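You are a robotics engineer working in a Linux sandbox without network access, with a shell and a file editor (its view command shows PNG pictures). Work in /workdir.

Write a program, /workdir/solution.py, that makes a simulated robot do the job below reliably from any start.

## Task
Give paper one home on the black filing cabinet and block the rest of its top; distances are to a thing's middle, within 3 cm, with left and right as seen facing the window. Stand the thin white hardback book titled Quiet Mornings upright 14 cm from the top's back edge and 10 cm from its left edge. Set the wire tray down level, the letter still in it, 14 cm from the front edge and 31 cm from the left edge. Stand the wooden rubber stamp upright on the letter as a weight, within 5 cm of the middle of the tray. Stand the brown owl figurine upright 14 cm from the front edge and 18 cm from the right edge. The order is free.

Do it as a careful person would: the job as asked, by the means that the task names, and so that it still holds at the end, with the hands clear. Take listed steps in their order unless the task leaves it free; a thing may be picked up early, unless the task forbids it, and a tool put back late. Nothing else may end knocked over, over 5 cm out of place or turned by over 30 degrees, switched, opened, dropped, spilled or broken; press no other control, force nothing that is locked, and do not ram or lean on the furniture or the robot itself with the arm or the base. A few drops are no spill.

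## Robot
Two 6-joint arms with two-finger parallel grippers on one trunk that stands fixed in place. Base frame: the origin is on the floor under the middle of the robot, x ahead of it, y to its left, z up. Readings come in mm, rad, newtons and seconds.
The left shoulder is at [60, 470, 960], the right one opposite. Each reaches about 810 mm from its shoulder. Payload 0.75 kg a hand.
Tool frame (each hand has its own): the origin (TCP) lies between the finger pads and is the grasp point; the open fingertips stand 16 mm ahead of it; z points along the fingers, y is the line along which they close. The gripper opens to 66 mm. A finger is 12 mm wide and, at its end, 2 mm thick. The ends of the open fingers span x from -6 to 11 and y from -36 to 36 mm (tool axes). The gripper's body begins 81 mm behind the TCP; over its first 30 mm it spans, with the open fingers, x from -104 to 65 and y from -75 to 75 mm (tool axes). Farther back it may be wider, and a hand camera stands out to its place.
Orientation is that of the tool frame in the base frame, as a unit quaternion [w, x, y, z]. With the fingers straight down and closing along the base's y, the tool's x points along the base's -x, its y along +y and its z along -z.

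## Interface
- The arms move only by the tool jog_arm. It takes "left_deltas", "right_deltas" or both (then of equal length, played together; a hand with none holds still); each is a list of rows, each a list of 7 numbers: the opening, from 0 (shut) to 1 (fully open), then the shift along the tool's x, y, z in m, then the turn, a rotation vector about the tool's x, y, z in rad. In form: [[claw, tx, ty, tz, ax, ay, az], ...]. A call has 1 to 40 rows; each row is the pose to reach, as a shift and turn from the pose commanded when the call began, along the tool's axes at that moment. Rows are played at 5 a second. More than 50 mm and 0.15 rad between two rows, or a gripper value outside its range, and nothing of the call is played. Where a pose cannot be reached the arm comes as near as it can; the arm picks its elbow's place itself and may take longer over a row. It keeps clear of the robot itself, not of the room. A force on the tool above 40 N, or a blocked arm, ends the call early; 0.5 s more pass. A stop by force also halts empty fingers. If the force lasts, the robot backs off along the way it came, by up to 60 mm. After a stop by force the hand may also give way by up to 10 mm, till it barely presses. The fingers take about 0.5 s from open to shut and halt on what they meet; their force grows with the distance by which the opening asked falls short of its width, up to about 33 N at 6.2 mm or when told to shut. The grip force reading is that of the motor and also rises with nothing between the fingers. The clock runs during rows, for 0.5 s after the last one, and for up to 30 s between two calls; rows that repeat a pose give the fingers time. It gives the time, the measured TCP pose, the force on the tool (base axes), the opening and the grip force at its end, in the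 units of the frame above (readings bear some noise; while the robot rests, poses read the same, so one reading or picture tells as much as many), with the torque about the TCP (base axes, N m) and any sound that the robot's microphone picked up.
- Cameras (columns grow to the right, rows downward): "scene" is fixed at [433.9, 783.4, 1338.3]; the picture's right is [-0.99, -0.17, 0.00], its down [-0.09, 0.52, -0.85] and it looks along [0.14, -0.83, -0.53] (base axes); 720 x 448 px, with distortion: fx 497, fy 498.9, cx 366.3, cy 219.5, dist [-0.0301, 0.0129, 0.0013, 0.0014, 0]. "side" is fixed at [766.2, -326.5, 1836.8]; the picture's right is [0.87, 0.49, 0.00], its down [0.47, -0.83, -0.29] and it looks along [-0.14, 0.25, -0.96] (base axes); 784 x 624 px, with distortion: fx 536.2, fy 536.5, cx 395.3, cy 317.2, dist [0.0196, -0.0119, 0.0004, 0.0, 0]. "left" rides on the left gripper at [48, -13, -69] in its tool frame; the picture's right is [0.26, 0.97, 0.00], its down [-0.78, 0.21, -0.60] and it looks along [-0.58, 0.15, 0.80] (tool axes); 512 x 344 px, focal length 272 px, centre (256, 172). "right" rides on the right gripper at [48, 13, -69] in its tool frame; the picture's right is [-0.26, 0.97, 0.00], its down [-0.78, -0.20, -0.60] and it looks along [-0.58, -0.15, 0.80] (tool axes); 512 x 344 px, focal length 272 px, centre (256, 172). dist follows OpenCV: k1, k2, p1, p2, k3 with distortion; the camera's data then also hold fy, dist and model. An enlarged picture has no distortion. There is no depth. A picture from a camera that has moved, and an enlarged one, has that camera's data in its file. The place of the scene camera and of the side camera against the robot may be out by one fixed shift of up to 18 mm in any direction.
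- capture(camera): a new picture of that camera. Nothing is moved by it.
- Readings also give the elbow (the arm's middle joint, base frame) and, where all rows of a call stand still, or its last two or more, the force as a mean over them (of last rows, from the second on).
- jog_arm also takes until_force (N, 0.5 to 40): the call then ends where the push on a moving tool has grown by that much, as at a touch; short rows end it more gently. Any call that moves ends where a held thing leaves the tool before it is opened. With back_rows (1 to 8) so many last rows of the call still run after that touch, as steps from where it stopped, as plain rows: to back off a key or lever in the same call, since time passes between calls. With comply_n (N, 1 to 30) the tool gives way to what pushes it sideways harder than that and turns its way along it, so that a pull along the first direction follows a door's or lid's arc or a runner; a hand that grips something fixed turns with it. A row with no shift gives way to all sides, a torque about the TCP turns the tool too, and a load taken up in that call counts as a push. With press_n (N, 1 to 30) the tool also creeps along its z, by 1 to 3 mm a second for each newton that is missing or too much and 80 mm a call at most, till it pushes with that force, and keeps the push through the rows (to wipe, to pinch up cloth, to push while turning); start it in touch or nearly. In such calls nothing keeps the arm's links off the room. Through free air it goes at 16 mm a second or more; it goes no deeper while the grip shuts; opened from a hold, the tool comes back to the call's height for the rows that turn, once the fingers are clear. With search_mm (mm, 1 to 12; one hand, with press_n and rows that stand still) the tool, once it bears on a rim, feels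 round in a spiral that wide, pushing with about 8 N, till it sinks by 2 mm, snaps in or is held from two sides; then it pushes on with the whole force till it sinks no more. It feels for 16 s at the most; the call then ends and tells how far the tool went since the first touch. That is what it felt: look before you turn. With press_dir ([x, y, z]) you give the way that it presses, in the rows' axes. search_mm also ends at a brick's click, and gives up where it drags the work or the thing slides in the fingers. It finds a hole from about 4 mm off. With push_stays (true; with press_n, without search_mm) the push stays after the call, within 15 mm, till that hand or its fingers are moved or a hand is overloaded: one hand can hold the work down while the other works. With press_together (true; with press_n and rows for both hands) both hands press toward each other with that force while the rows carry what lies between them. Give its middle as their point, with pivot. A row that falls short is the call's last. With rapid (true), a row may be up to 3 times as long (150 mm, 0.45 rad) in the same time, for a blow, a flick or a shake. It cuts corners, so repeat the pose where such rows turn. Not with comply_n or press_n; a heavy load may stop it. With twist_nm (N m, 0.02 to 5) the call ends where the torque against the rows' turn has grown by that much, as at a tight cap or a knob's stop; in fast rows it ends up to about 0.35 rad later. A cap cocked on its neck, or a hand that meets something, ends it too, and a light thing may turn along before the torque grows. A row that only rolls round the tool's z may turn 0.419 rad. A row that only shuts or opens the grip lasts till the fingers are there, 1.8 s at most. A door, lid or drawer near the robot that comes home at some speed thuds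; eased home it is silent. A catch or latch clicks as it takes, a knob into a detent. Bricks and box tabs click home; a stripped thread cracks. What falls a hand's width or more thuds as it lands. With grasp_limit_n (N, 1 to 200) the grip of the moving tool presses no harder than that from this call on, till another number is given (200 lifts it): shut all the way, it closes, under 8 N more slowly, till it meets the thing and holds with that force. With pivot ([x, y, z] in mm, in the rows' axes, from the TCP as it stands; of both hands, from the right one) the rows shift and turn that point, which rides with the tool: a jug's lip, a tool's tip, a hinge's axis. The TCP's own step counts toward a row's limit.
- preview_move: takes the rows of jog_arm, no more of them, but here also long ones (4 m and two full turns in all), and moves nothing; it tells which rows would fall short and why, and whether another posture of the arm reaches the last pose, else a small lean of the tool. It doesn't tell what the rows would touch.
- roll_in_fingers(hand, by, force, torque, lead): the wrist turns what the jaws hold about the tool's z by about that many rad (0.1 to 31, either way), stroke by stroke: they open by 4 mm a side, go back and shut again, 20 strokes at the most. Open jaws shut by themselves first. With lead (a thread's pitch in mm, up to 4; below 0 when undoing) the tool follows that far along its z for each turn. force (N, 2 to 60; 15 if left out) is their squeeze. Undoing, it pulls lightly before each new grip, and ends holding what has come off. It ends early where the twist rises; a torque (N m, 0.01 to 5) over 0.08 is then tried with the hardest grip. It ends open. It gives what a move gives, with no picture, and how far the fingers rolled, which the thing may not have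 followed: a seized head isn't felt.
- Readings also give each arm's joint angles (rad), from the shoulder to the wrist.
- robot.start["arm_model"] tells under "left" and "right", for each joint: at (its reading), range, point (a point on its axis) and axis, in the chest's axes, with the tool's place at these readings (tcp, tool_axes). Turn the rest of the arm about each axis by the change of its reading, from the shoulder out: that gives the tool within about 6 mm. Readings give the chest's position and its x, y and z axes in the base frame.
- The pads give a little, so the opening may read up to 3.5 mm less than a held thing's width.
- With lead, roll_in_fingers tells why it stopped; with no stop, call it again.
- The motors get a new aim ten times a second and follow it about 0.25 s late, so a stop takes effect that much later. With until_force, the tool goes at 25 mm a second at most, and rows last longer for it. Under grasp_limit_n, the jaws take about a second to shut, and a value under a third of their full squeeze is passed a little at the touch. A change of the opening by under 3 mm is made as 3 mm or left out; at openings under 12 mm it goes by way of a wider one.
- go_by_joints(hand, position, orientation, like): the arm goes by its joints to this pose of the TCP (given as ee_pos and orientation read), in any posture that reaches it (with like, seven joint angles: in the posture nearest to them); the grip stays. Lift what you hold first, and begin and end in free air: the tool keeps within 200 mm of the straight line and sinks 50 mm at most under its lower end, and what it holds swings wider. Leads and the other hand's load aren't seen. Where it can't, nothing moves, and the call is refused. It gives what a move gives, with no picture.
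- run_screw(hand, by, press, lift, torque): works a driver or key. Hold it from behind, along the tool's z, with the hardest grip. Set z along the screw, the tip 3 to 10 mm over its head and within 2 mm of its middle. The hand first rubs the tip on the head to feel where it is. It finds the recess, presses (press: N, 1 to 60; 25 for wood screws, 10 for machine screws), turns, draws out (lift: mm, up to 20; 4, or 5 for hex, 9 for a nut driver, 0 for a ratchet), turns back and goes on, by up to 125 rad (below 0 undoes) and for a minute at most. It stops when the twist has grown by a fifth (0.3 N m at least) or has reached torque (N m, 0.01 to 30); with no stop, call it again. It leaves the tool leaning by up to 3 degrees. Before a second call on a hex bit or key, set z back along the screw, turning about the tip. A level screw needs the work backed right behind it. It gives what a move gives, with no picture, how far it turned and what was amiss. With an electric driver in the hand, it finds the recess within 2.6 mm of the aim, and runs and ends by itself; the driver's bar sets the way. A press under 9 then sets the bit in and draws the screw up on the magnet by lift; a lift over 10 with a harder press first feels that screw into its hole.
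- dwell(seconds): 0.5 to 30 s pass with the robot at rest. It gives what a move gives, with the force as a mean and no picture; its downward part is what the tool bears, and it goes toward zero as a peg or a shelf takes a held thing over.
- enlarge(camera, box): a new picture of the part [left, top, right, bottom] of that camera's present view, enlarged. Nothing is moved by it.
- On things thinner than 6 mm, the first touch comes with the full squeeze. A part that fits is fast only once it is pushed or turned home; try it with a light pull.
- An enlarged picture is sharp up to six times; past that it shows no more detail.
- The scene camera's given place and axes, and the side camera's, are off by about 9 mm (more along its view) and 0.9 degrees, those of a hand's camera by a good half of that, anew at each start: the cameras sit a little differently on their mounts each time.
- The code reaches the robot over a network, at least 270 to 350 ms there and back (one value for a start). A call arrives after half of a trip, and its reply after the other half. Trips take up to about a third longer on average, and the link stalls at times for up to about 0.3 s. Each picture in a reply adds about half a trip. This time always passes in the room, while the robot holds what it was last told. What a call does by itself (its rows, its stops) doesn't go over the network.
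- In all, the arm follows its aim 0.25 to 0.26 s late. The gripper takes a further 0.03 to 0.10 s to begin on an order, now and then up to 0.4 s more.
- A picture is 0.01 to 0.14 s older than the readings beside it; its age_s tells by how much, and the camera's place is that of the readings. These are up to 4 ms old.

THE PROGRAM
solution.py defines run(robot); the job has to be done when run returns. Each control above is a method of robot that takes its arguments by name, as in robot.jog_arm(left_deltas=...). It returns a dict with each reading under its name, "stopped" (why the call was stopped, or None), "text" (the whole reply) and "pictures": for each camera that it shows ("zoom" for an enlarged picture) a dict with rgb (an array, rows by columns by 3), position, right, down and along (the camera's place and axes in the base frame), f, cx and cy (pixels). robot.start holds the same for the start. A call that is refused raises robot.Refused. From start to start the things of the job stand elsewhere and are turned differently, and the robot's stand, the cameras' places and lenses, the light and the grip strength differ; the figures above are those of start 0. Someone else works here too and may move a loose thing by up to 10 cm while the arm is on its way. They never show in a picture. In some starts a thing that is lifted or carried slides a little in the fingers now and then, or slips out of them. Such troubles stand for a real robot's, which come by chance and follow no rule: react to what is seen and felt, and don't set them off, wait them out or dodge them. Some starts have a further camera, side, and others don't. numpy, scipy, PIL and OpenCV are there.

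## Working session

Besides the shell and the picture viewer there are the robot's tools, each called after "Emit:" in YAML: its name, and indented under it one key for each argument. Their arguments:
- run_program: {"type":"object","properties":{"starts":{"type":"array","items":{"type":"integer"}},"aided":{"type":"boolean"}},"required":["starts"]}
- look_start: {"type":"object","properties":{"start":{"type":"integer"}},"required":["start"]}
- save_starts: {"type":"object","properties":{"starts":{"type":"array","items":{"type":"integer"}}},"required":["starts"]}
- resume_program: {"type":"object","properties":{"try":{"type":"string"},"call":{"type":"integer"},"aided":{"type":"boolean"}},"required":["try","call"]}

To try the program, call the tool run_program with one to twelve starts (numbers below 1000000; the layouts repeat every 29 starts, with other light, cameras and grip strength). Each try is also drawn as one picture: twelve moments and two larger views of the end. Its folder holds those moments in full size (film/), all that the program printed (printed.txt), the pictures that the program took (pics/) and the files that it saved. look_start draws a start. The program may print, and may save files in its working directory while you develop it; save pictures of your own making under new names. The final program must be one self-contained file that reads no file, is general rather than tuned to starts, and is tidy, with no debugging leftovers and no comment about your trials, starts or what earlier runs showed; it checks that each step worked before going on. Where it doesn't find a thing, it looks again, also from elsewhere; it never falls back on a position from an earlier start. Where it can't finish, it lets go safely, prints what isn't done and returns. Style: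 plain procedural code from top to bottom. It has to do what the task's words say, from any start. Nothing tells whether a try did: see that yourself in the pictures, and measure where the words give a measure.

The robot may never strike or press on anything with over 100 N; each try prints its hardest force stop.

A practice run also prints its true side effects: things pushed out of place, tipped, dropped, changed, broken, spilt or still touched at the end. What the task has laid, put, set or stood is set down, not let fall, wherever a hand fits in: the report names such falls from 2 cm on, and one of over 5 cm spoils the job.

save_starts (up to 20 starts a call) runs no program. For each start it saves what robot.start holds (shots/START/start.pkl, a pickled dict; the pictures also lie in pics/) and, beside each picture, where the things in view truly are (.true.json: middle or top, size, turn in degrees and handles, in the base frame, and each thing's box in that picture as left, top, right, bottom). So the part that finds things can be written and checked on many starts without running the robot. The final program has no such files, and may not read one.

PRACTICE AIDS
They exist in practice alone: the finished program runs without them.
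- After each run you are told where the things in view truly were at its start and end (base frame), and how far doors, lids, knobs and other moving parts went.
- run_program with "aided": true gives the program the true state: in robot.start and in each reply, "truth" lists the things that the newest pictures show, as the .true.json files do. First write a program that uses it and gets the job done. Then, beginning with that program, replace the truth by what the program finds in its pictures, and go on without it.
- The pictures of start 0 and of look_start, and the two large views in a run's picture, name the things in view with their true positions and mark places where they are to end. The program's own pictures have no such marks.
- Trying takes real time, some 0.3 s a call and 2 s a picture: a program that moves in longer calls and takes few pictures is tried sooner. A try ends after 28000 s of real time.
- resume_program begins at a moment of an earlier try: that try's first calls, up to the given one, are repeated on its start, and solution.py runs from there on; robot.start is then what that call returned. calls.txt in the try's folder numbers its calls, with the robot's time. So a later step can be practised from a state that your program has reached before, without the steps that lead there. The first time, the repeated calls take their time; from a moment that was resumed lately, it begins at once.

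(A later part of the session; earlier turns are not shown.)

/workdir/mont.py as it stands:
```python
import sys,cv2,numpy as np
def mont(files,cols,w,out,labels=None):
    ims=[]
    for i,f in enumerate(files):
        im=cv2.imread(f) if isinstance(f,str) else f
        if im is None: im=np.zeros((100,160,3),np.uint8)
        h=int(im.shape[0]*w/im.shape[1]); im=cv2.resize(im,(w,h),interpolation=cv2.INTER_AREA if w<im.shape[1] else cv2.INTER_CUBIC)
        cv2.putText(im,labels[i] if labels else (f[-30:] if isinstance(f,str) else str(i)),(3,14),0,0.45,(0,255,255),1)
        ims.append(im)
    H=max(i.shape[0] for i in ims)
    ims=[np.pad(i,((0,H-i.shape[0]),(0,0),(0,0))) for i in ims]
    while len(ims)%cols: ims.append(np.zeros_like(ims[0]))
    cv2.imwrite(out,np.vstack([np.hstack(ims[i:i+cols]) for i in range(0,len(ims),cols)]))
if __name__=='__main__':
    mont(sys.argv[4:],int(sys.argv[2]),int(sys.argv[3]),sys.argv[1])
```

View /workdir/view/a.png

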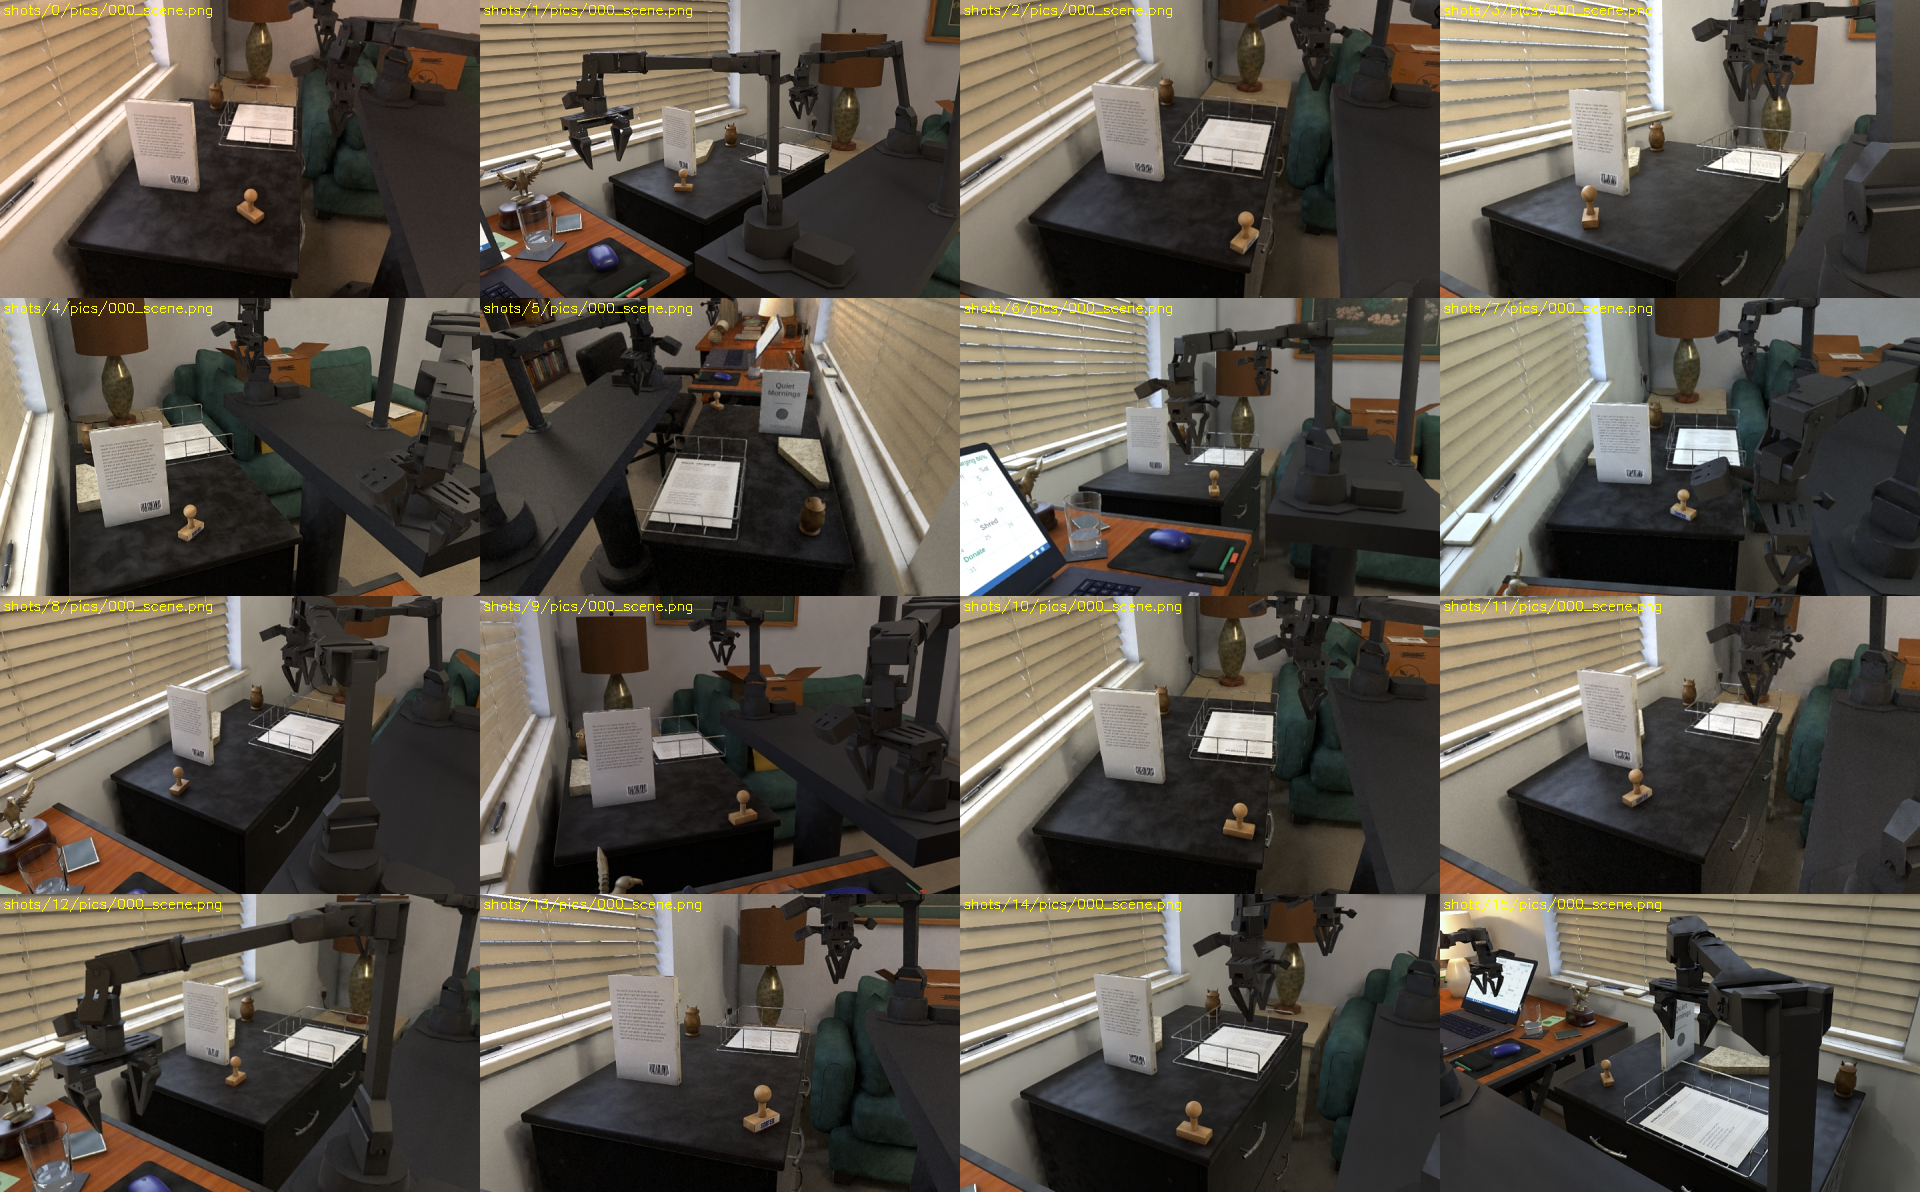

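View /workdir/view/b.png

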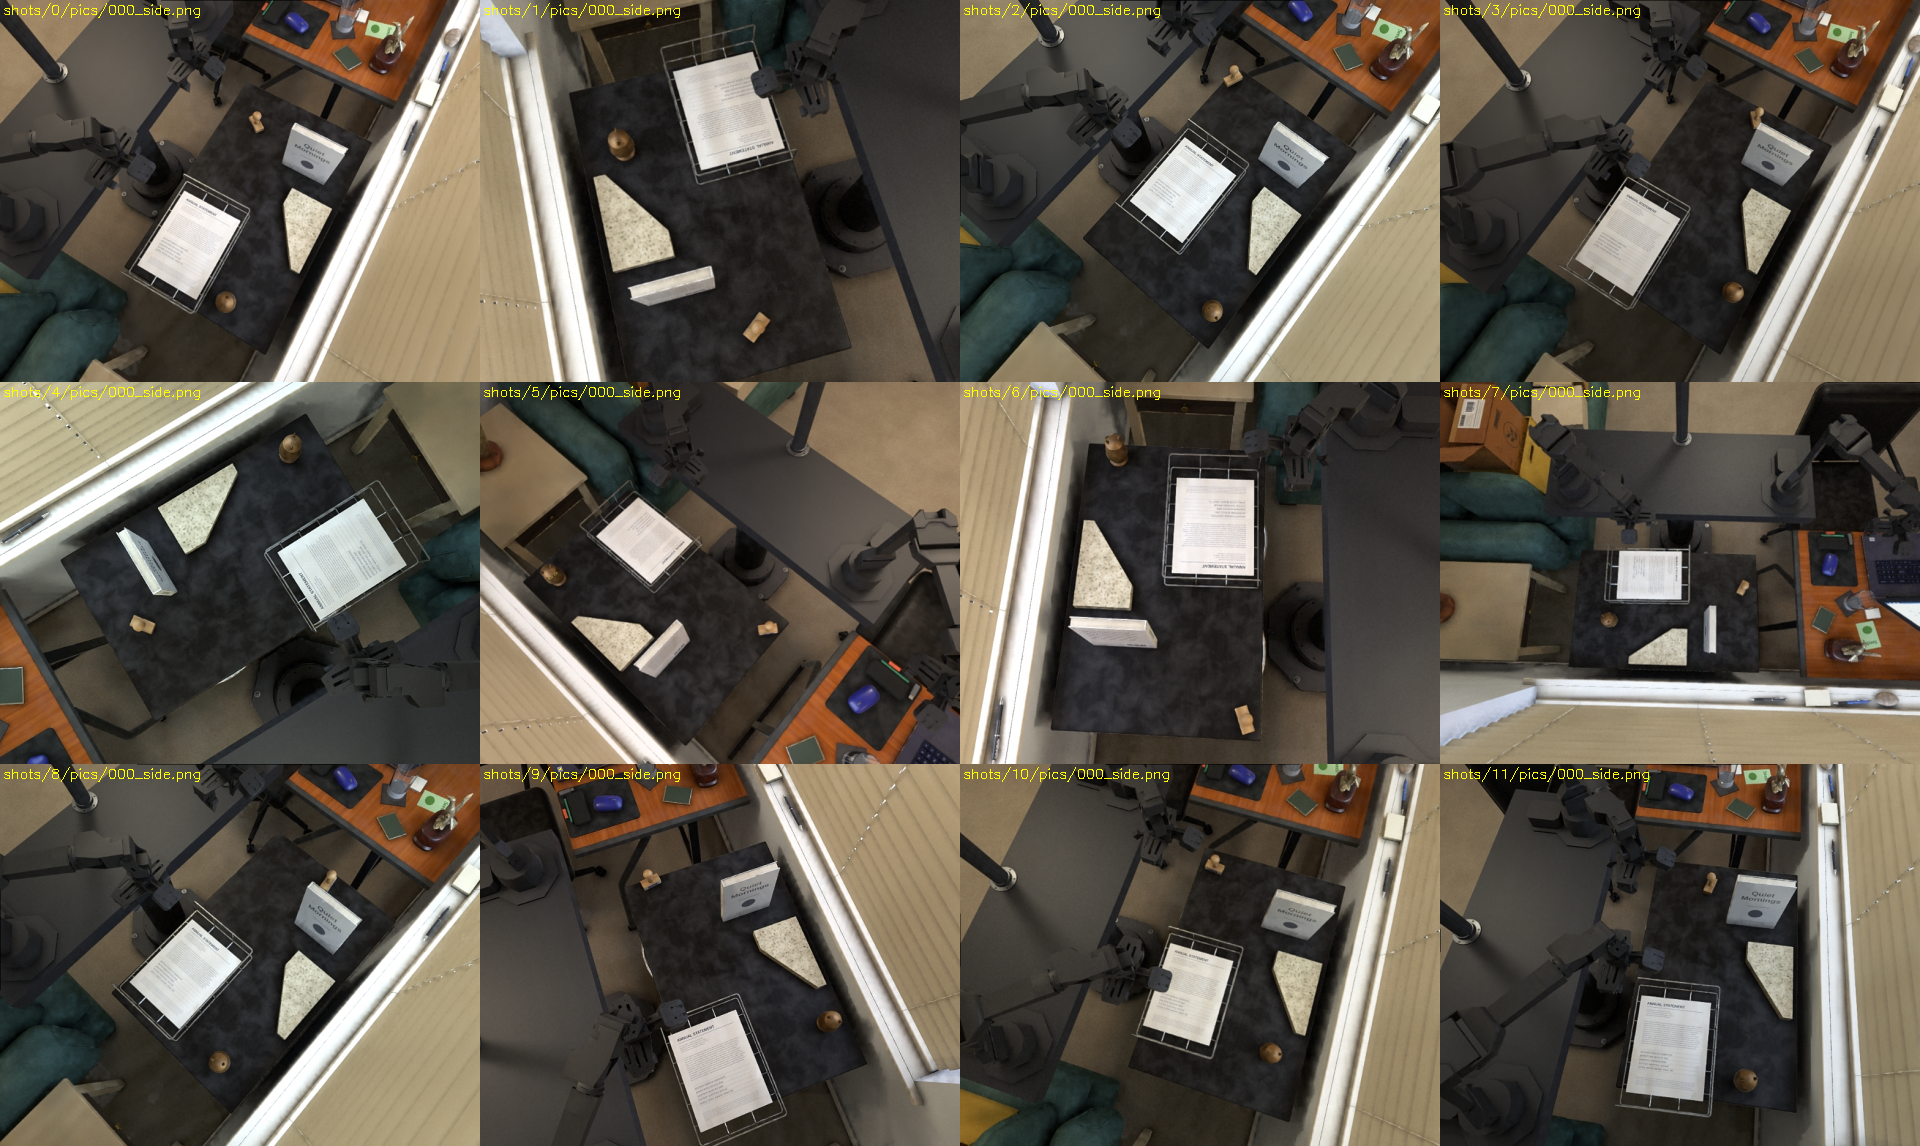

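```bash
cd /workdir; python3 mont.py view/a.png 4 480 $(for i in 0 2 3 8 10 14; do echo shots/$i/pics/000_left.png shots/$i/pics/000_right.png; done)
python3 - <<'E'
import pickle,numpy as np
from scipy.spatial.transform import Rotation as R
np.set_printoptions(precision=2,suppress=True,linewidth=150)
for s in (0,1,5):
  st=pickle.load(open(f'shots/{s}/start.pkl','rb'))
  for h in ('left','right'):
    m=st['arm_model'][h]
    P=np.array(m['point']);A=np.array(m['axis']);at=np.array(m['at'])
    # zero pose
    Rm=np.eye(3);t=np.zeros(3);out=[]
    for i in range(7):
        out.append((Rm@P[i]+t,Rm@A[i]))
        if np.linalg.norm(A[i])<.5: continue
        r=R.from_rotvec(A[i]/np.linalg.norm(A[i])*-at[i]).as_matrix()
        t=t+Rm@(P[i]-r@P[i]);Rm=Rm@r
    print(s,h)
    for o in out: print('  ',*o)
    print('  tcp',Rm@m['tcp']+t, (Rm@np.array(m['tool_axes']).T).T.tolist().__repr__()[:0], np.round(Rm@np.array(m['tool_axes']).T,2).T.tolist())
E
```

```text
0 left
   [ 60. 470. -48.] [ 0.  0. -1.]
   [ 60. 470.   0.] [-0.  1.  0.]
   [ 60. 470.   0.] [0. 0. 0.]
   [119.49 470.   299.96] [-0.  1.  0.]
   [119.43 470.   500.07] [-0.  0. -1.]
   [119.5  469.95 600.04] [-0.  1.  0.]
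   [119.56 470.02 704.74] [-0.  0. -1.]
  tcp [119.51 469.98 799.75]  [[1.0, -0.0, 0.0], [0.0, 1.0, 0.0], [-0.0, -0.0, 1.0]]
0 right
   [  60.  -470.   -48.1] [0. 0. 1.]
   [  60. -470.    0.] [0. 1. 0.]
   [  60. -470.    0.] [0. 0. 0.]
   [ 119.52 -470.02  299.96] [ 0.  1. -0.]
   [ 119.46 -469.99  500.04] [-0.  0.  1.]
   [ 119.42 -470.01  599.98] [ 0.  1. -0.]
   [ 119.37 -470.    704.78] [-0.  0.  1.]
  tcp [ 119.32 -470.02  799.79]  [[1.0, 0.0, 0.0], [-0.0, 1.0, -0.0], [-0.0, 0.0, 1.0]]
1 left
   [ 60.  470.  -48.1] [ 0.  0. -1.]
   [ 60. 470.   0.] [-0.  1.  0.]
   [ 60. 470.   0.] [0. 0. 0.]
   [119.52 469.98 300.04] [-0.  1. -0.]
   [119.6  469.99 500.04] [ 0.  0. -1.]
   [119.54 469.93 600.05] [-0.  1.  0.]
   [119.55 470.   704.83] [-0. -0. -1.]
  tcp [119.49 470.01 799.8 ]  [[1.0, -0.0, 0.0], [0.0, 1.0, -0.0], [-0.0, 0.0, 1.0]]
1 right
   [  60. -470.  -48.] [0. 0. 1.]
   [  60. -470.    0.] [-0.  1.  0.]
   [  60. -470.    0.] [0. 0. 0.]
   [ 119.55 -469.98  300.  ] [-0.  1. -0.]
   [ 119.53 -469.99  500.05] [-0.  0.  1.]
   [ 119.52 -470.02  599.97] [-0.  1. -0.]
   [ 119.48 -469.96  704.77] [0. 0. 1.]
  tcp [ 119.38 -469.96  799.78]  [[1.0, 0.0, 0.0], [-0.0, 1.0, -0.0], [-0.0, 0.0, 1.0]]
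5 left
   [ 60. 470. -48.] [ 0.  0. -1.]
   [ 60. 470.   0.] [-0.  1.  0.]
   [ 60. 470.   0.] [0. 0. 0.]
   [119.5  469.99 300.03] [-0.  1.  0.]
   [119.56 469.99 500.04] [ 0.  0. -1.]
   [119.49 469.96 600.09] [-0.  1. -0.]
   [119.48 470.01 704.86] [-0. -0. -1.]
  tcp [119.39 469.93 799.84]  [[1.0, -0.0, 0.0], [0.0, 1.0, -0.0], [-0.0, 0.0, 1.0]]
5 right
   [  60.  -470.   -48.1] [0. 0. 1.]
   [  60. -470.    0.] [0. 1. 0.]
   [  60. -470.    0.] [0. 0. 0.]
   [ 119.52 -470.02  299.95] [0. 1. 0.]
   [ 119.47 -470.03  499.98] [-0.  0.  1.]
   [ 119.45 -470.02  600.03] [ 0.  1. -0.]
   [ 119.46 -470.03  704.84] [-0.  0.  1.]
  tcp [ 119.41 -470.05  799.85]  [[1.0, 0.0, 0.0], [-0.0, 1.0, -0.0], [-0.0, 0.0, 1.0]]
```

View /workdir/view/a.png

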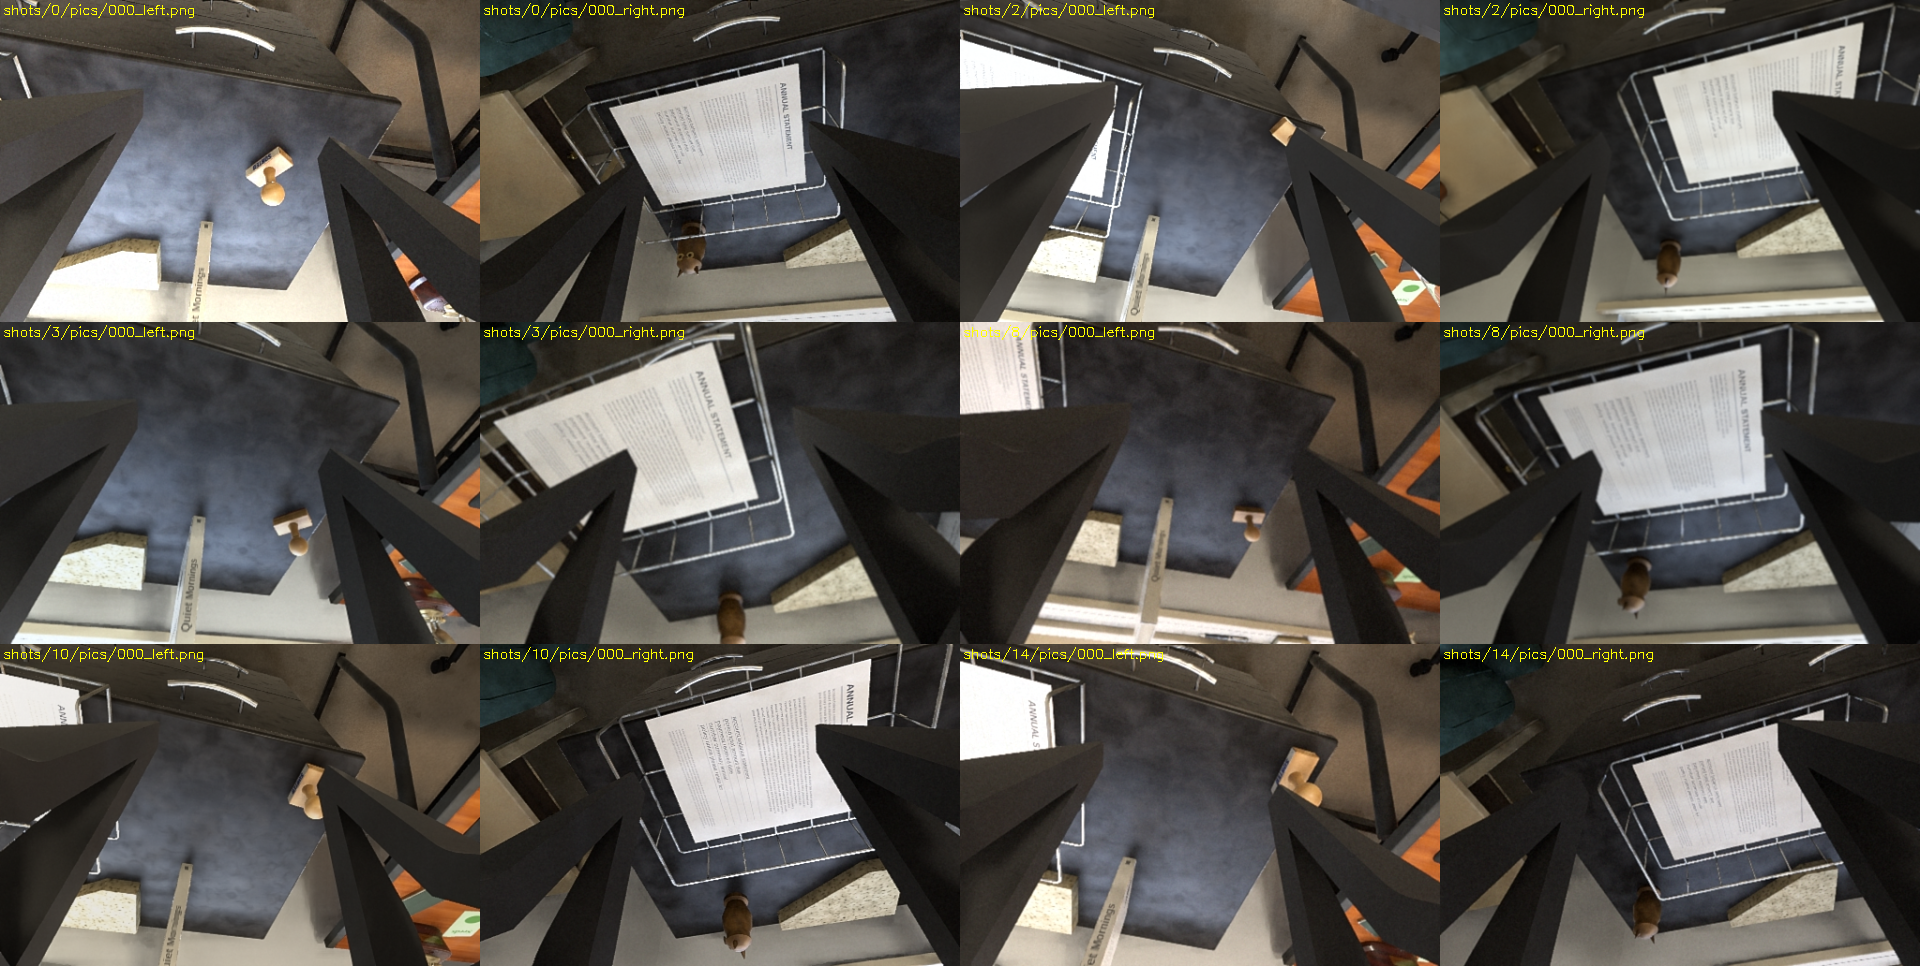

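```bash
cd /workdir; cat > solution.py <<'E'
import numpy as np, cv2, time, pickle, os
def proj(p,X):
    d=np.array(X,float)-p['position']
    z=d@p['along']
    return np.array([p['cx']+p['f']*(d@p['right'])/z, p['cy']+p['f']*(d@p['down'])/z]),z
def run(robot):
    s=robot.start
    print(s.keys()); print(s['truth']); print(os.getcwd(), [a for a in dir(robot) if not a.startswith('_')])
    T={}
    for t in s['truth']:
        if 'centre' in t: T[t['name']]=t
    for cam in ('scene','side'):
        p=s['pictures'][cam]
        for n,r in (('owl figurine',90),('rubber stamp',80),('wire letter tray',250),('hardback book',170)):
            u,z=proj(p,T[n]['centre']); w=r*p['f']/z
            try:
                o=robot.enlarge(camera=cam,box=[int(u[0]-w),int(u[1]-w),int(u[0]+w),int(u[1]+w)])
                print(cam,n,o['t'] if 't' in o else None,{k:(v if k!='rgb' else v.shape) for k,v in o['pictures']['zoom'].items()})
            except robot.Refused as e: print('refused',e)
    o=robot.capture(camera='left'); print(o.keys(), o['text'])
    o=robot.jog_arm(left_deltas=[[1,0,0,-0.03,0,0,0],[1,0,0,-0.06,0,0,0]]); print(o.keys(),o['text'],o['pictures'].keys())
    o=robot.dwell(seconds=1); print(o['text'])
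    o=robot.preview_move(left_deltas=[[1,-0.6,0,0,0,0,0]]); print(o['text'])
    o=robot.enlarge(camera='left',box=[0,0,512,344]); print({k:(v if k!='rgb' else v.shape) for k,v in o['pictures']['zoom'].items()})
    o=robot.enlarge(camera='side',box=[0,0,784,624]); print({k:(v if k!='rgb' else v.shape) for k,v in o['pictures']['zoom'].items()})
E
```

```text
(no output)
```

Emit:
run_program:
  starts: [0]
  aided: true

```text
start 0: the program ran to its end; ended at 10 s after 14 calls; force stops 0; side effects: none; picture: runs/003_start0/film.png
truly, at the start (base frame, mm): hardback book middle [733.0, 129.0, 903.0], turned -90.0 degrees; filing cabinet top top [640.0, -45.0, 780.0], turned -90.0 degrees; wire letter tray middle [530.0, -272.0, 818.0], turned -89.0 degrees; rubber stamp middle [505.0, 204.0, 819.0], turned -36.0 degrees; wire letter tray top [530.0, -271.0, 784.0], turned -89.0 degrees; owl figurine middle [720.0, -368.0, 831.0], turned -86.0 degrees; letter middle [527.0, -271.0, 784.0], its own corners [[421.0, -413.0, 784.0], [637.0, -409.0, 784.0], [632.0, -130.0, 785.0], [417.0, -134.0, 784.0]], 100% lying open
truly, at the end (base frame, mm): hardback book middle [733.0, 129.0, 903.0], turned -90.0 degrees; filing cabinet top top [640.0, -45.0, 780.0], turned -90.0 degrees; wire letter tray middle [530.0, -272.0, 818.0], turned -89.0 degrees; rubber stamp middle [505.0, 204.0, 819.0], turned -36.0 degrees; wire letter tray top [530.0, -271.0, 784.0], turned -89.0 degrees; owl figurine middle [720.0, -368.0, 831.0], turned -86.0 degrees; letter middle [527.0, -271.0, 784.0], its own corners [[421.0, -413.0, 784.0], [637.0, -409.0, 784.0], [632.0, -130.0, 785.0], [417.0, -134.0, 784.0]], 100% lying open
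force', 'left_joint angles', 'left_elbow', 'right_ee_pos', 'right_orientation', 'right_wrist_force', 'right_torque', 'right_opening', 'right_grasp_force', 'right_joint angles', 'right_elbow', "left joints allow a turn about the tool's z of", 'chest position', 'chest axes', 'truth', 'pictures']) t: 6.3
left_ee_pos: [328.8, 130.9, 1067.1]
left_orientation: [-0.003, 0.0, 1.0, 0.005]
left_wrist_force: [-8.6, 10.6, -8.2]
left_torque: [-0.18, -0.19, -0.04]
left_opening: 66.1
left_grasp_force: 0.1
left_joint angles: [0.901, 0.269, 0.0, 1.19, 0.0, 1.695, 0.901]
left_elbow: [145.0, 362.1, 1232.9]
right_ee_pos: [356.2, -219.8, 1072.8]
right_orientation: [-0.003, -0.001, 1.0, -0.004]
right_wrist_force: [-0.5, 0.0, -0.4]
right_torque: [0.05, -0.05, 0.01]
right_opening: 66.1
right_grasp_force: 0.1
right_joint angles: [0.702, 0.105, 0.0, 1.398, 0.0, 1.649, 0.7]
right_elbow: [128.9, -412.2, 1252.0]
left joints allow a turn about the tool's z of: [3.84, -2.094]
chest position: [0.2, 0.0, 959.9]
chest axes: [[1.0, 0.0, 0.0], [0.0, 1.0, 0.0], [0.0, 0.0, 1.0]] dict_keys([])
t: 8.2
left_ee_pos: [328.9, 130.8, 1068.0]
left_orientation: [-0.003, 0.0, 1.0, 0.005]
left_wrist_force: [-8.2, 9.5, -9.0]
left_mean force: [-8.58, 10.95, -8.75]
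left_torque: [-0.28, -0.25, 0.03]
left_opening: 66.1
left_grasp_force: 0.1
left_joint angles: [0.901, 0.271, 0.0, 1.185, 0.0, 1.698, 0.901]
left_elbow: [145.0, 362.1, 1232.9]
right_ee_pos: [356.2, -219.8, 1072.8]
right_orientation: [-0.003, -0.001, 1.0, -0.004]
right_wrist_force: [-0.7, -0.4, -0.6]
right_mean force: [-0.65, -0.38, -0.24]
right_torque: [0.06, 0.02, 0.02]
right_opening: 66.1
right_grasp_force: 0.0
right_joint angles: [0.702, 0.105, 0.0, 1.398, 0.0, 1.649, 0.7]
right_elbow: [128.9, -412.2, 1252.0]
chest position: [0.2, 0.0, 959.9]
chest axes: [[1.0, 0.0, 0.0], [0.0, 1.0, 0.0], [0.0, 0.0, 1.0]]
left hand would fall short: row 1 (row 1: the arm is stretched; short by 479.0 mm and 0.0 rad; no clear posture reaches the last pose from here)
{'position': array([ 282.1,  116.4, 1137.5]), 'right': array([-0.256 ,  0.9666,  0.0116]), 'down': array([0.7794, 0.1993, 0.5941]), 'along': array([ 0.5718,  0.1611, -0.8044]), 'f': 272.5, 'cx': 256.0, 'cy': 172.0, 'age_s': 0.028, 'rgb': (344, 512, 3)}
{'position': array([ 766.2, -326.5, 1836.8]), 'right': array([0.8693, 0.4943, 0.    ]), 'down': array([ 0.4731, -0.8321, -0.2896]), 'along': array([-0.1431,  0.2517, -0.9572]), 'f': 540.0, 'cx': 395.2, 'cy': 317.5, 'age_s': 0.072, 'rgb': (630, 784, 3)}
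```

```bash
cd /workdir; ls -R runs/003_start0 | head -70; cut -c1-600 runs/003_start0/printed.txt | head -30; cat runs/003_start0/calls.txt
```

```text
runs/003_start0:
calls.txt
film
film.png
pics
printed.txt
solution.py

runs/003_start0/film:
00_0s.png
01_0s.png
02_0s.png
03_6s.png
04_6s.png
05_6s.png
06_6s.png
07_6s.png
08_6s.png
09_10s.png
10_10s.png
11_10s.png

runs/003_start0/pics:
000_left.json
000_left.png
000_right.json
000_right.png
000_scene.json
000_scene.png
000_side.json
000_side.png
001_zoom.json
001_zoom.png
002_zoom.json
002_zoom.png
003_zoom.json
003_zoom.png
004_zoom.json
004_zoom.png
005_zoom.json
005_zoom.png
006_zoom.json
006_zoom.png
007_zoom.json
007_zoom.png
008_zoom.json
008_zoom.png
009_left.json
009_left.png
014_zoom.json
014_zoom.png
015_zoom.json
015_zoom.png
dict_keys(['stopped', 'text', 't', 'left_ee_pos', 'left_orientation', 'left_wrist_force', 'left_torque', 'left_opening', 'left_grasp_force', 'left_joint angles', 'left_elbow', 'right_ee_pos', 'right_orientation', 'right_wrist_force', 'right_torque', 'right_opening', 'right_grasp_force', 'right_joint angles', 'right_elbow', 'chest position', 'chest axes', 'truth', 'pictures', 'arm_model'])
[{'name': 'hardback book', 'centre': [733.0, 129.0, 903.0], 'size': [22.0, 160.0, 246.0], 'yaw': -90.0, 'tilt': 0, 'foot_top_z': [780.0, 1026.0]}, {'name': 'filing cabinet top', 'top': [640.0, -45.0, 780.0], 'size': [760.0, 480.0], 'yaw': -90.0}, {'name': 'wire letter tray', 'centre': [530.0, -272.0, 818.0], 'size': [350.0, 251.0, 78.0], 'yaw': -89.0, 'tilt': 0, 'foot_top_z': [779.0, 858.0]}, {'name': 'rubber stamp', 'centre': [505.0, 204.0, 819.0], 'size': [62.0, 30.0, 78.0], 'yaw': -36.0, 'tilt': 0, 'foot_top_z': [780.0, 858.0], 'handles': [[505.0, 204.0, 843.0]]}, {'name': 'wire letter tray
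/workdir/runs/003_start0 ['Refused', 'start']
scene owl figurine None {'position': array([ 433.9,  783.4, 1338.3]), 'right': array([-0.9853, -0.1711,  0.    ]), 'down': array([-0.091 ,  0.5241, -0.8468]), 'along': array([ 0.1449, -0.8343, -0.532 ]), 'f': 3190.3, 'cx': 577.9, 'cy': 728.4, 'age_s': 0.083, 'rgb': (450, 720, 3)}
scene rubber stamp None {'position': array([ 433.9,  783.4, 1338.3]), 'right': array([-0.9853, -0.1711,  0.    ]), 'down': array([-0.091 ,  0.5241, -0.8468]), 'along': array([ 0.1449, -0.8343, -0.532 ]), 'f': 2176.3, 'cx': 280.3, 'cy': -137.6, 'age_s': 0.091, 'rgb': (450, 720, 3)}
scene wire letter tray None {'position': array([ 433.9,  783.4, 1338.3]), 'right': array([-0.9853, -0.1711,  0.    ]), 'down': array([-0.091 ,  0.5241, -0.8468]), 'along': array([ 0.1449, -0.8343, -0.532 ]), 'f': 1049.2, 'cx': 284.3, 'cy': 335.2, 'age_s': 0.073, 'rgb': (450, 720, 3)}
scene hardback book None {'position': array([ 433.9,  783.4, 1338.3]), 'right': array([-0.9853, -0.1711,  0.    ]), 'down': array([-0.091 ,  0.5241, -0.8468]), 'along': array([ 0.1449, -0.8343, -0.532 ]), 'f': 1081.5, 'cx': 604.2, 'cy': 228.6, 'age_s': 0.101, 'rgb': (450, 720, 3)}
side owl figurine None {'position': array([ 766.2, -326.5, 1836.8]), 'right': array([0.8693, 0.4943, 0.    ]), 'down': array([ 0.4731, -0.8321, -0.2896]), 'along': array([-0.1431,  0.2517, -0.9572]), 'f': 3363.5, 'cx': 606.6, 'cy': -743.4, 'age_s': 0.108, 'rgb': (630, 784, 3)}
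side rubber stamp None {'position': array([ 766.2, -326.5, 1836.8]), 'right': array([0.8693, 0.4943, 0.    ]), 'down': array([ 0.4731, -0.8321, -0.2896]), 'along': array([-0.1431,  0.2517, -0.9572]), 'f': 4518.4, 'cx': 255.7, 'cy': 1380.8, 'age_s': 0.074, 'rgb': (630, 784, 3)}
side wire letter tray None {'position': array([ 766.2, -326.5, 1836.8]), 'right': array([0.8693, 0.4943, 0.    ]), 'down': array([ 0.4731, -0.8321, -0.2896]), 'along': array([-0.1431,  0.2517, -0.9572]), 'f': 1292.8, 'cx': 618.4, 'cy': 142.5, 'age_s': 0.122, 'rgb': (630, 784, 3)}
side hardback book None {'position': array([ 766.2, -326.5, 1836.8]), 'right': array([0.8693, 0.4943, 0.    ]), 'down': array([ 0.4731, -0.8321, -0.2896]), 'along': array([-0.1431,  0.2517, -0.9572]), 'f': 1879.0, 'cx': 29.4, 'cy': 546.2, 'age_s': 0.084, 'rgb': (630, 784, 3)}
dict_keys(['stopped', 'text', 'taken', 'truth', 'pictures']) taken
dict_keys(['stopped', 'text', 't', 'left_ee_pos', 'left_orientation', 'left_wrist_force', 'left_torque', 'left_opening', 'left_grasp_force', 'left_joint angles', 'left_elbow', 'right_ee_pos', 'right_orientation', 'right_wrist_force', 'right_torque', 'right_opening', 'right_grasp_force', 'right_joint angles', 'right_elbow', "left joints allow a turn about the tool's z of", 'chest position', 'chest axes', 'truth', 'pictures']) t: 6.3
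left_ee_pos: [328.8, 130.9, 1067.1]
left_orientation: [-0.003, 0.0, 1.0, 0.005]
left_wrist_force: [-8.6, 10.6, -8.2]
left_torque: [-0.18, -0.19, -0.04]
left_opening: 66.1
left_grasp_force: 0.1
left_joint angles: [0.901, 0.269, 0.0, 1.19, 0.0, 1.695, 0.901]
left_elbow: [145.0, 362.1, 1232.9]
right_ee_pos: [356.2, -219.8, 1072.8]
right_orientation: [-0.003, -0.001, 1.0, -0.004]
right_wrist_force: [-0.5, 0.0, -0.4]
right_torque: [0.05, -0.05, 0.01]
right_opening: 66.1
right_grasp_force: 0.1
right_joint angles: [0.702, 0.105, 0.0, 1.398, 0.0, 1.649, 0.7]
right_elbow: [128.9, -412.2, 1252.0]
left joints allow a turn about the tool's z of: [3.84, -2.094]
1 0.2 s enlarge
2 0.8 s enlarge
3 1.4 s enlarge
4 1.9 s enlarge
5 2.5 s enlarge
6 3.1 s enlarge
7 3.7 s enlarge
8 4.2 s enlarge
9 4.8 s capture
10 6.3 s jog_arm
11 8.2 s dwell
12 8.6 s preview_move
13 8.9 s enlarge
14 9.5 s enlarge
```

```bash
cd /workdir; python3 mont.py view/a.png 3 640 runs/003_start0/pics/00[1-8]_zoom.png runs/003_start0/pics/014_zoom.png
```

```text
(no output)
```

View /workdir/view/a.png

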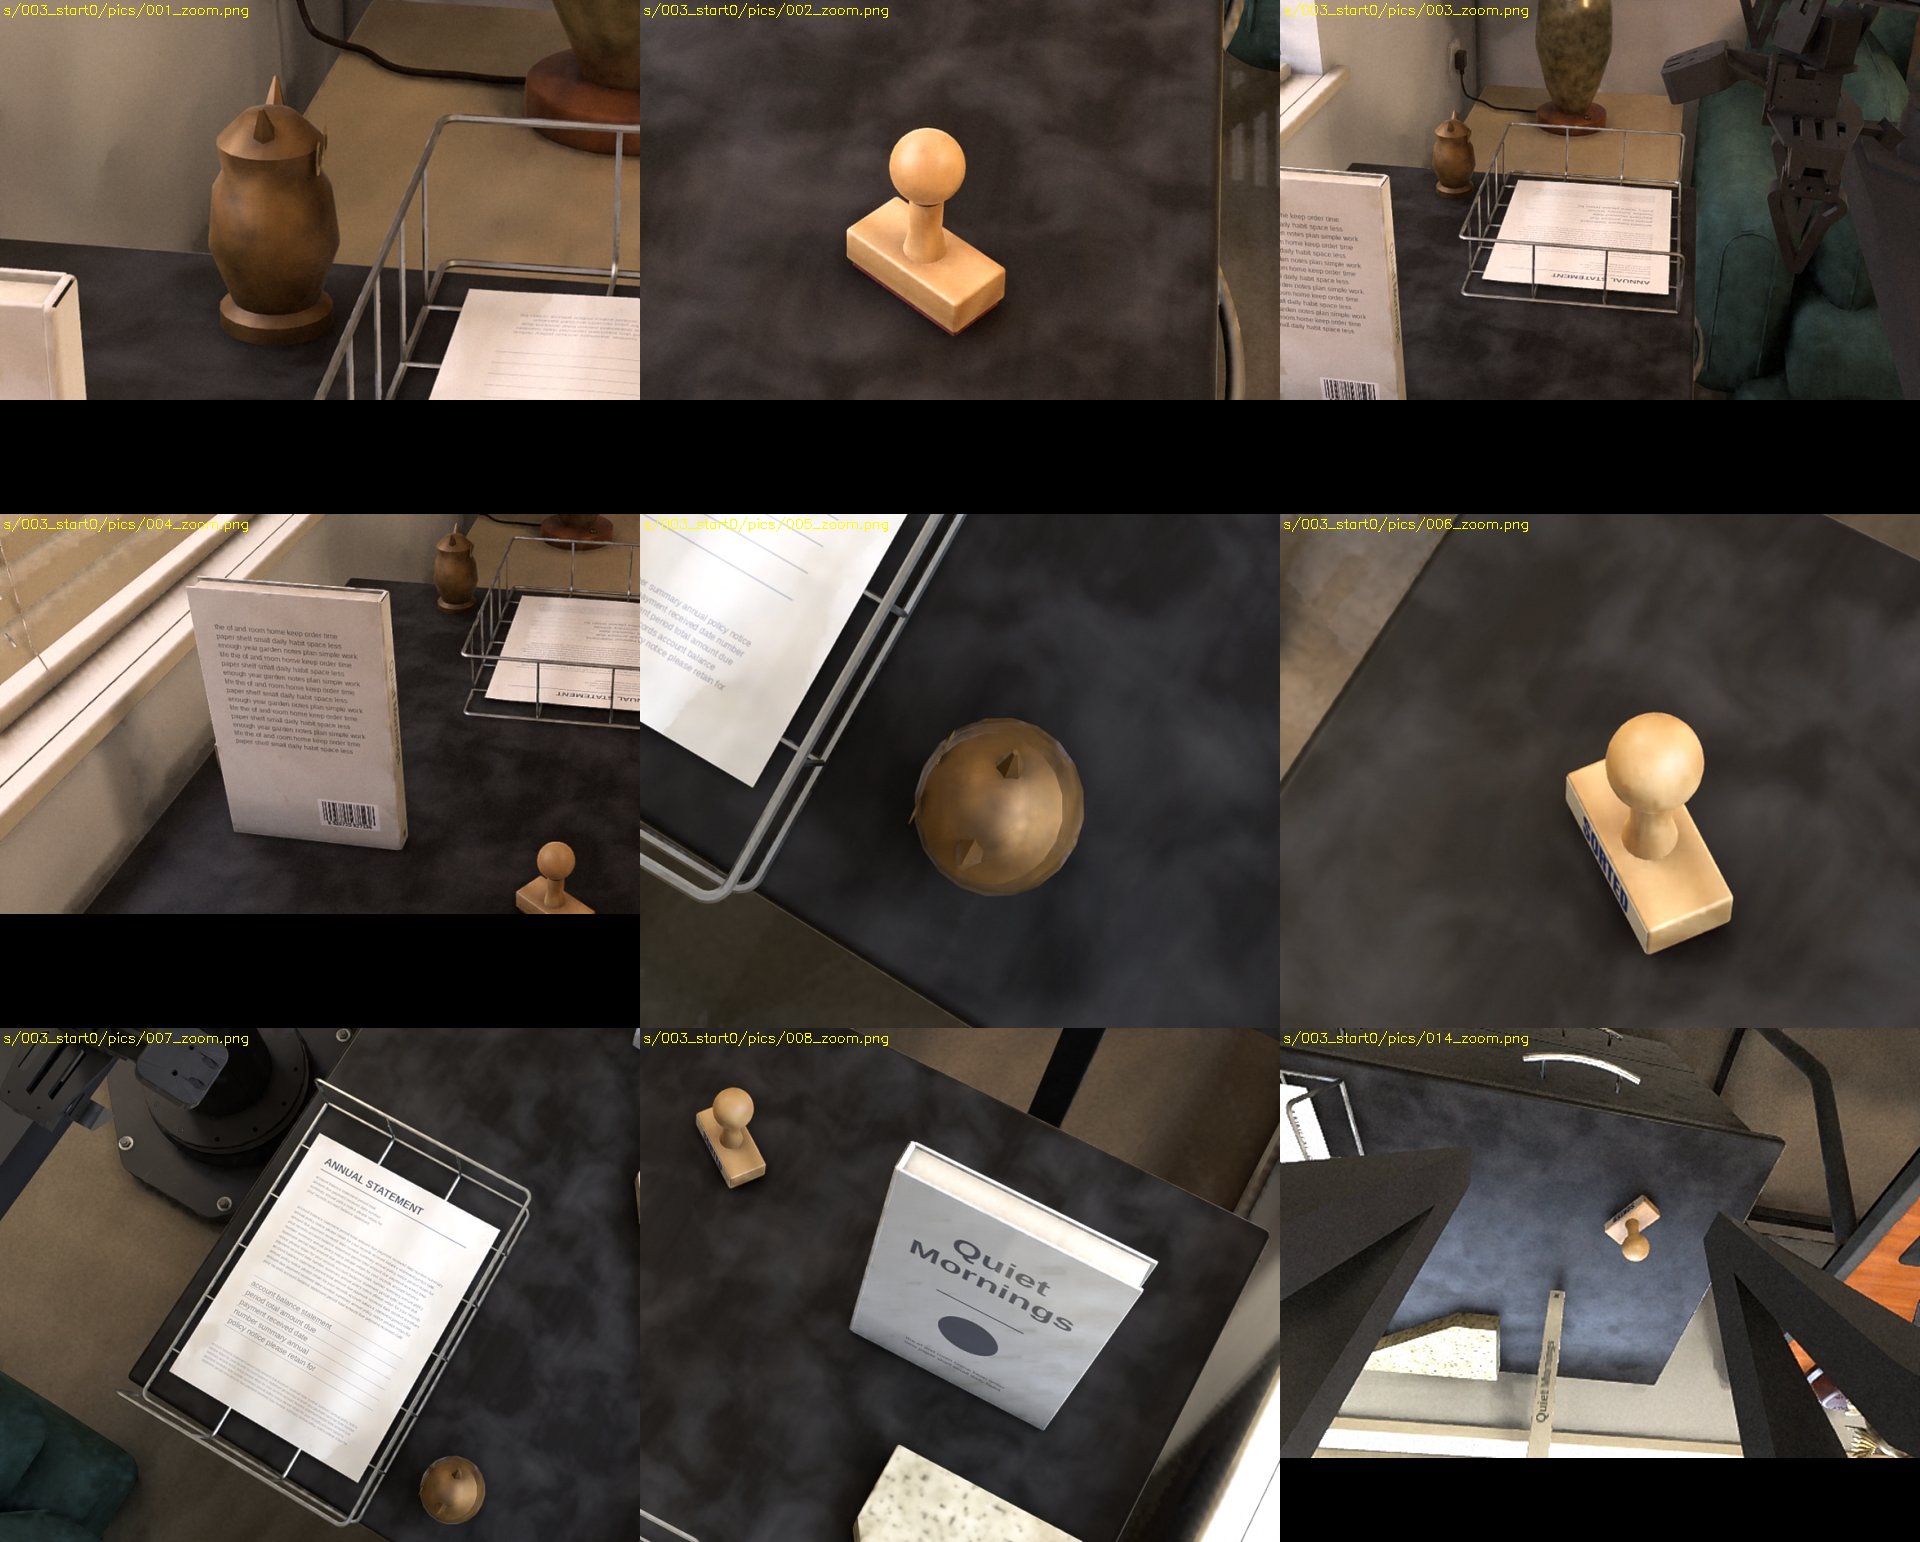

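```bash
cd /workdir; cat > solution.py <<'E'
import numpy as np, cv2, time, pickle, os
def proj(p,X):
    d=np.array(X,float)-p['position']
    z=d@p['along']
    return np.array([p['cx']+p['f']*(d@p['right'])/z, p['cy']+p['f']*(d@p['down'])/z]),z
def run(robot):
    s=robot.start
    T={}
    for t in s['truth']:
        if 'centre' in t: T[t['name']]=t
    for cam in ('scene',):
        p=s['pictures'][cam]
        for n,r in (('wire letter tray',130),('owl figurine',60)):
            u,z=proj(p,T[n]['centre']); w=r*p['f']/z
            o=robot.enlarge(camera=cam,box=[int(u[0]-w*1.6),int(u[1]-w),int(u[0]+w*1.6),int(u[1]+w)])
E
```

```text
(no output)
```

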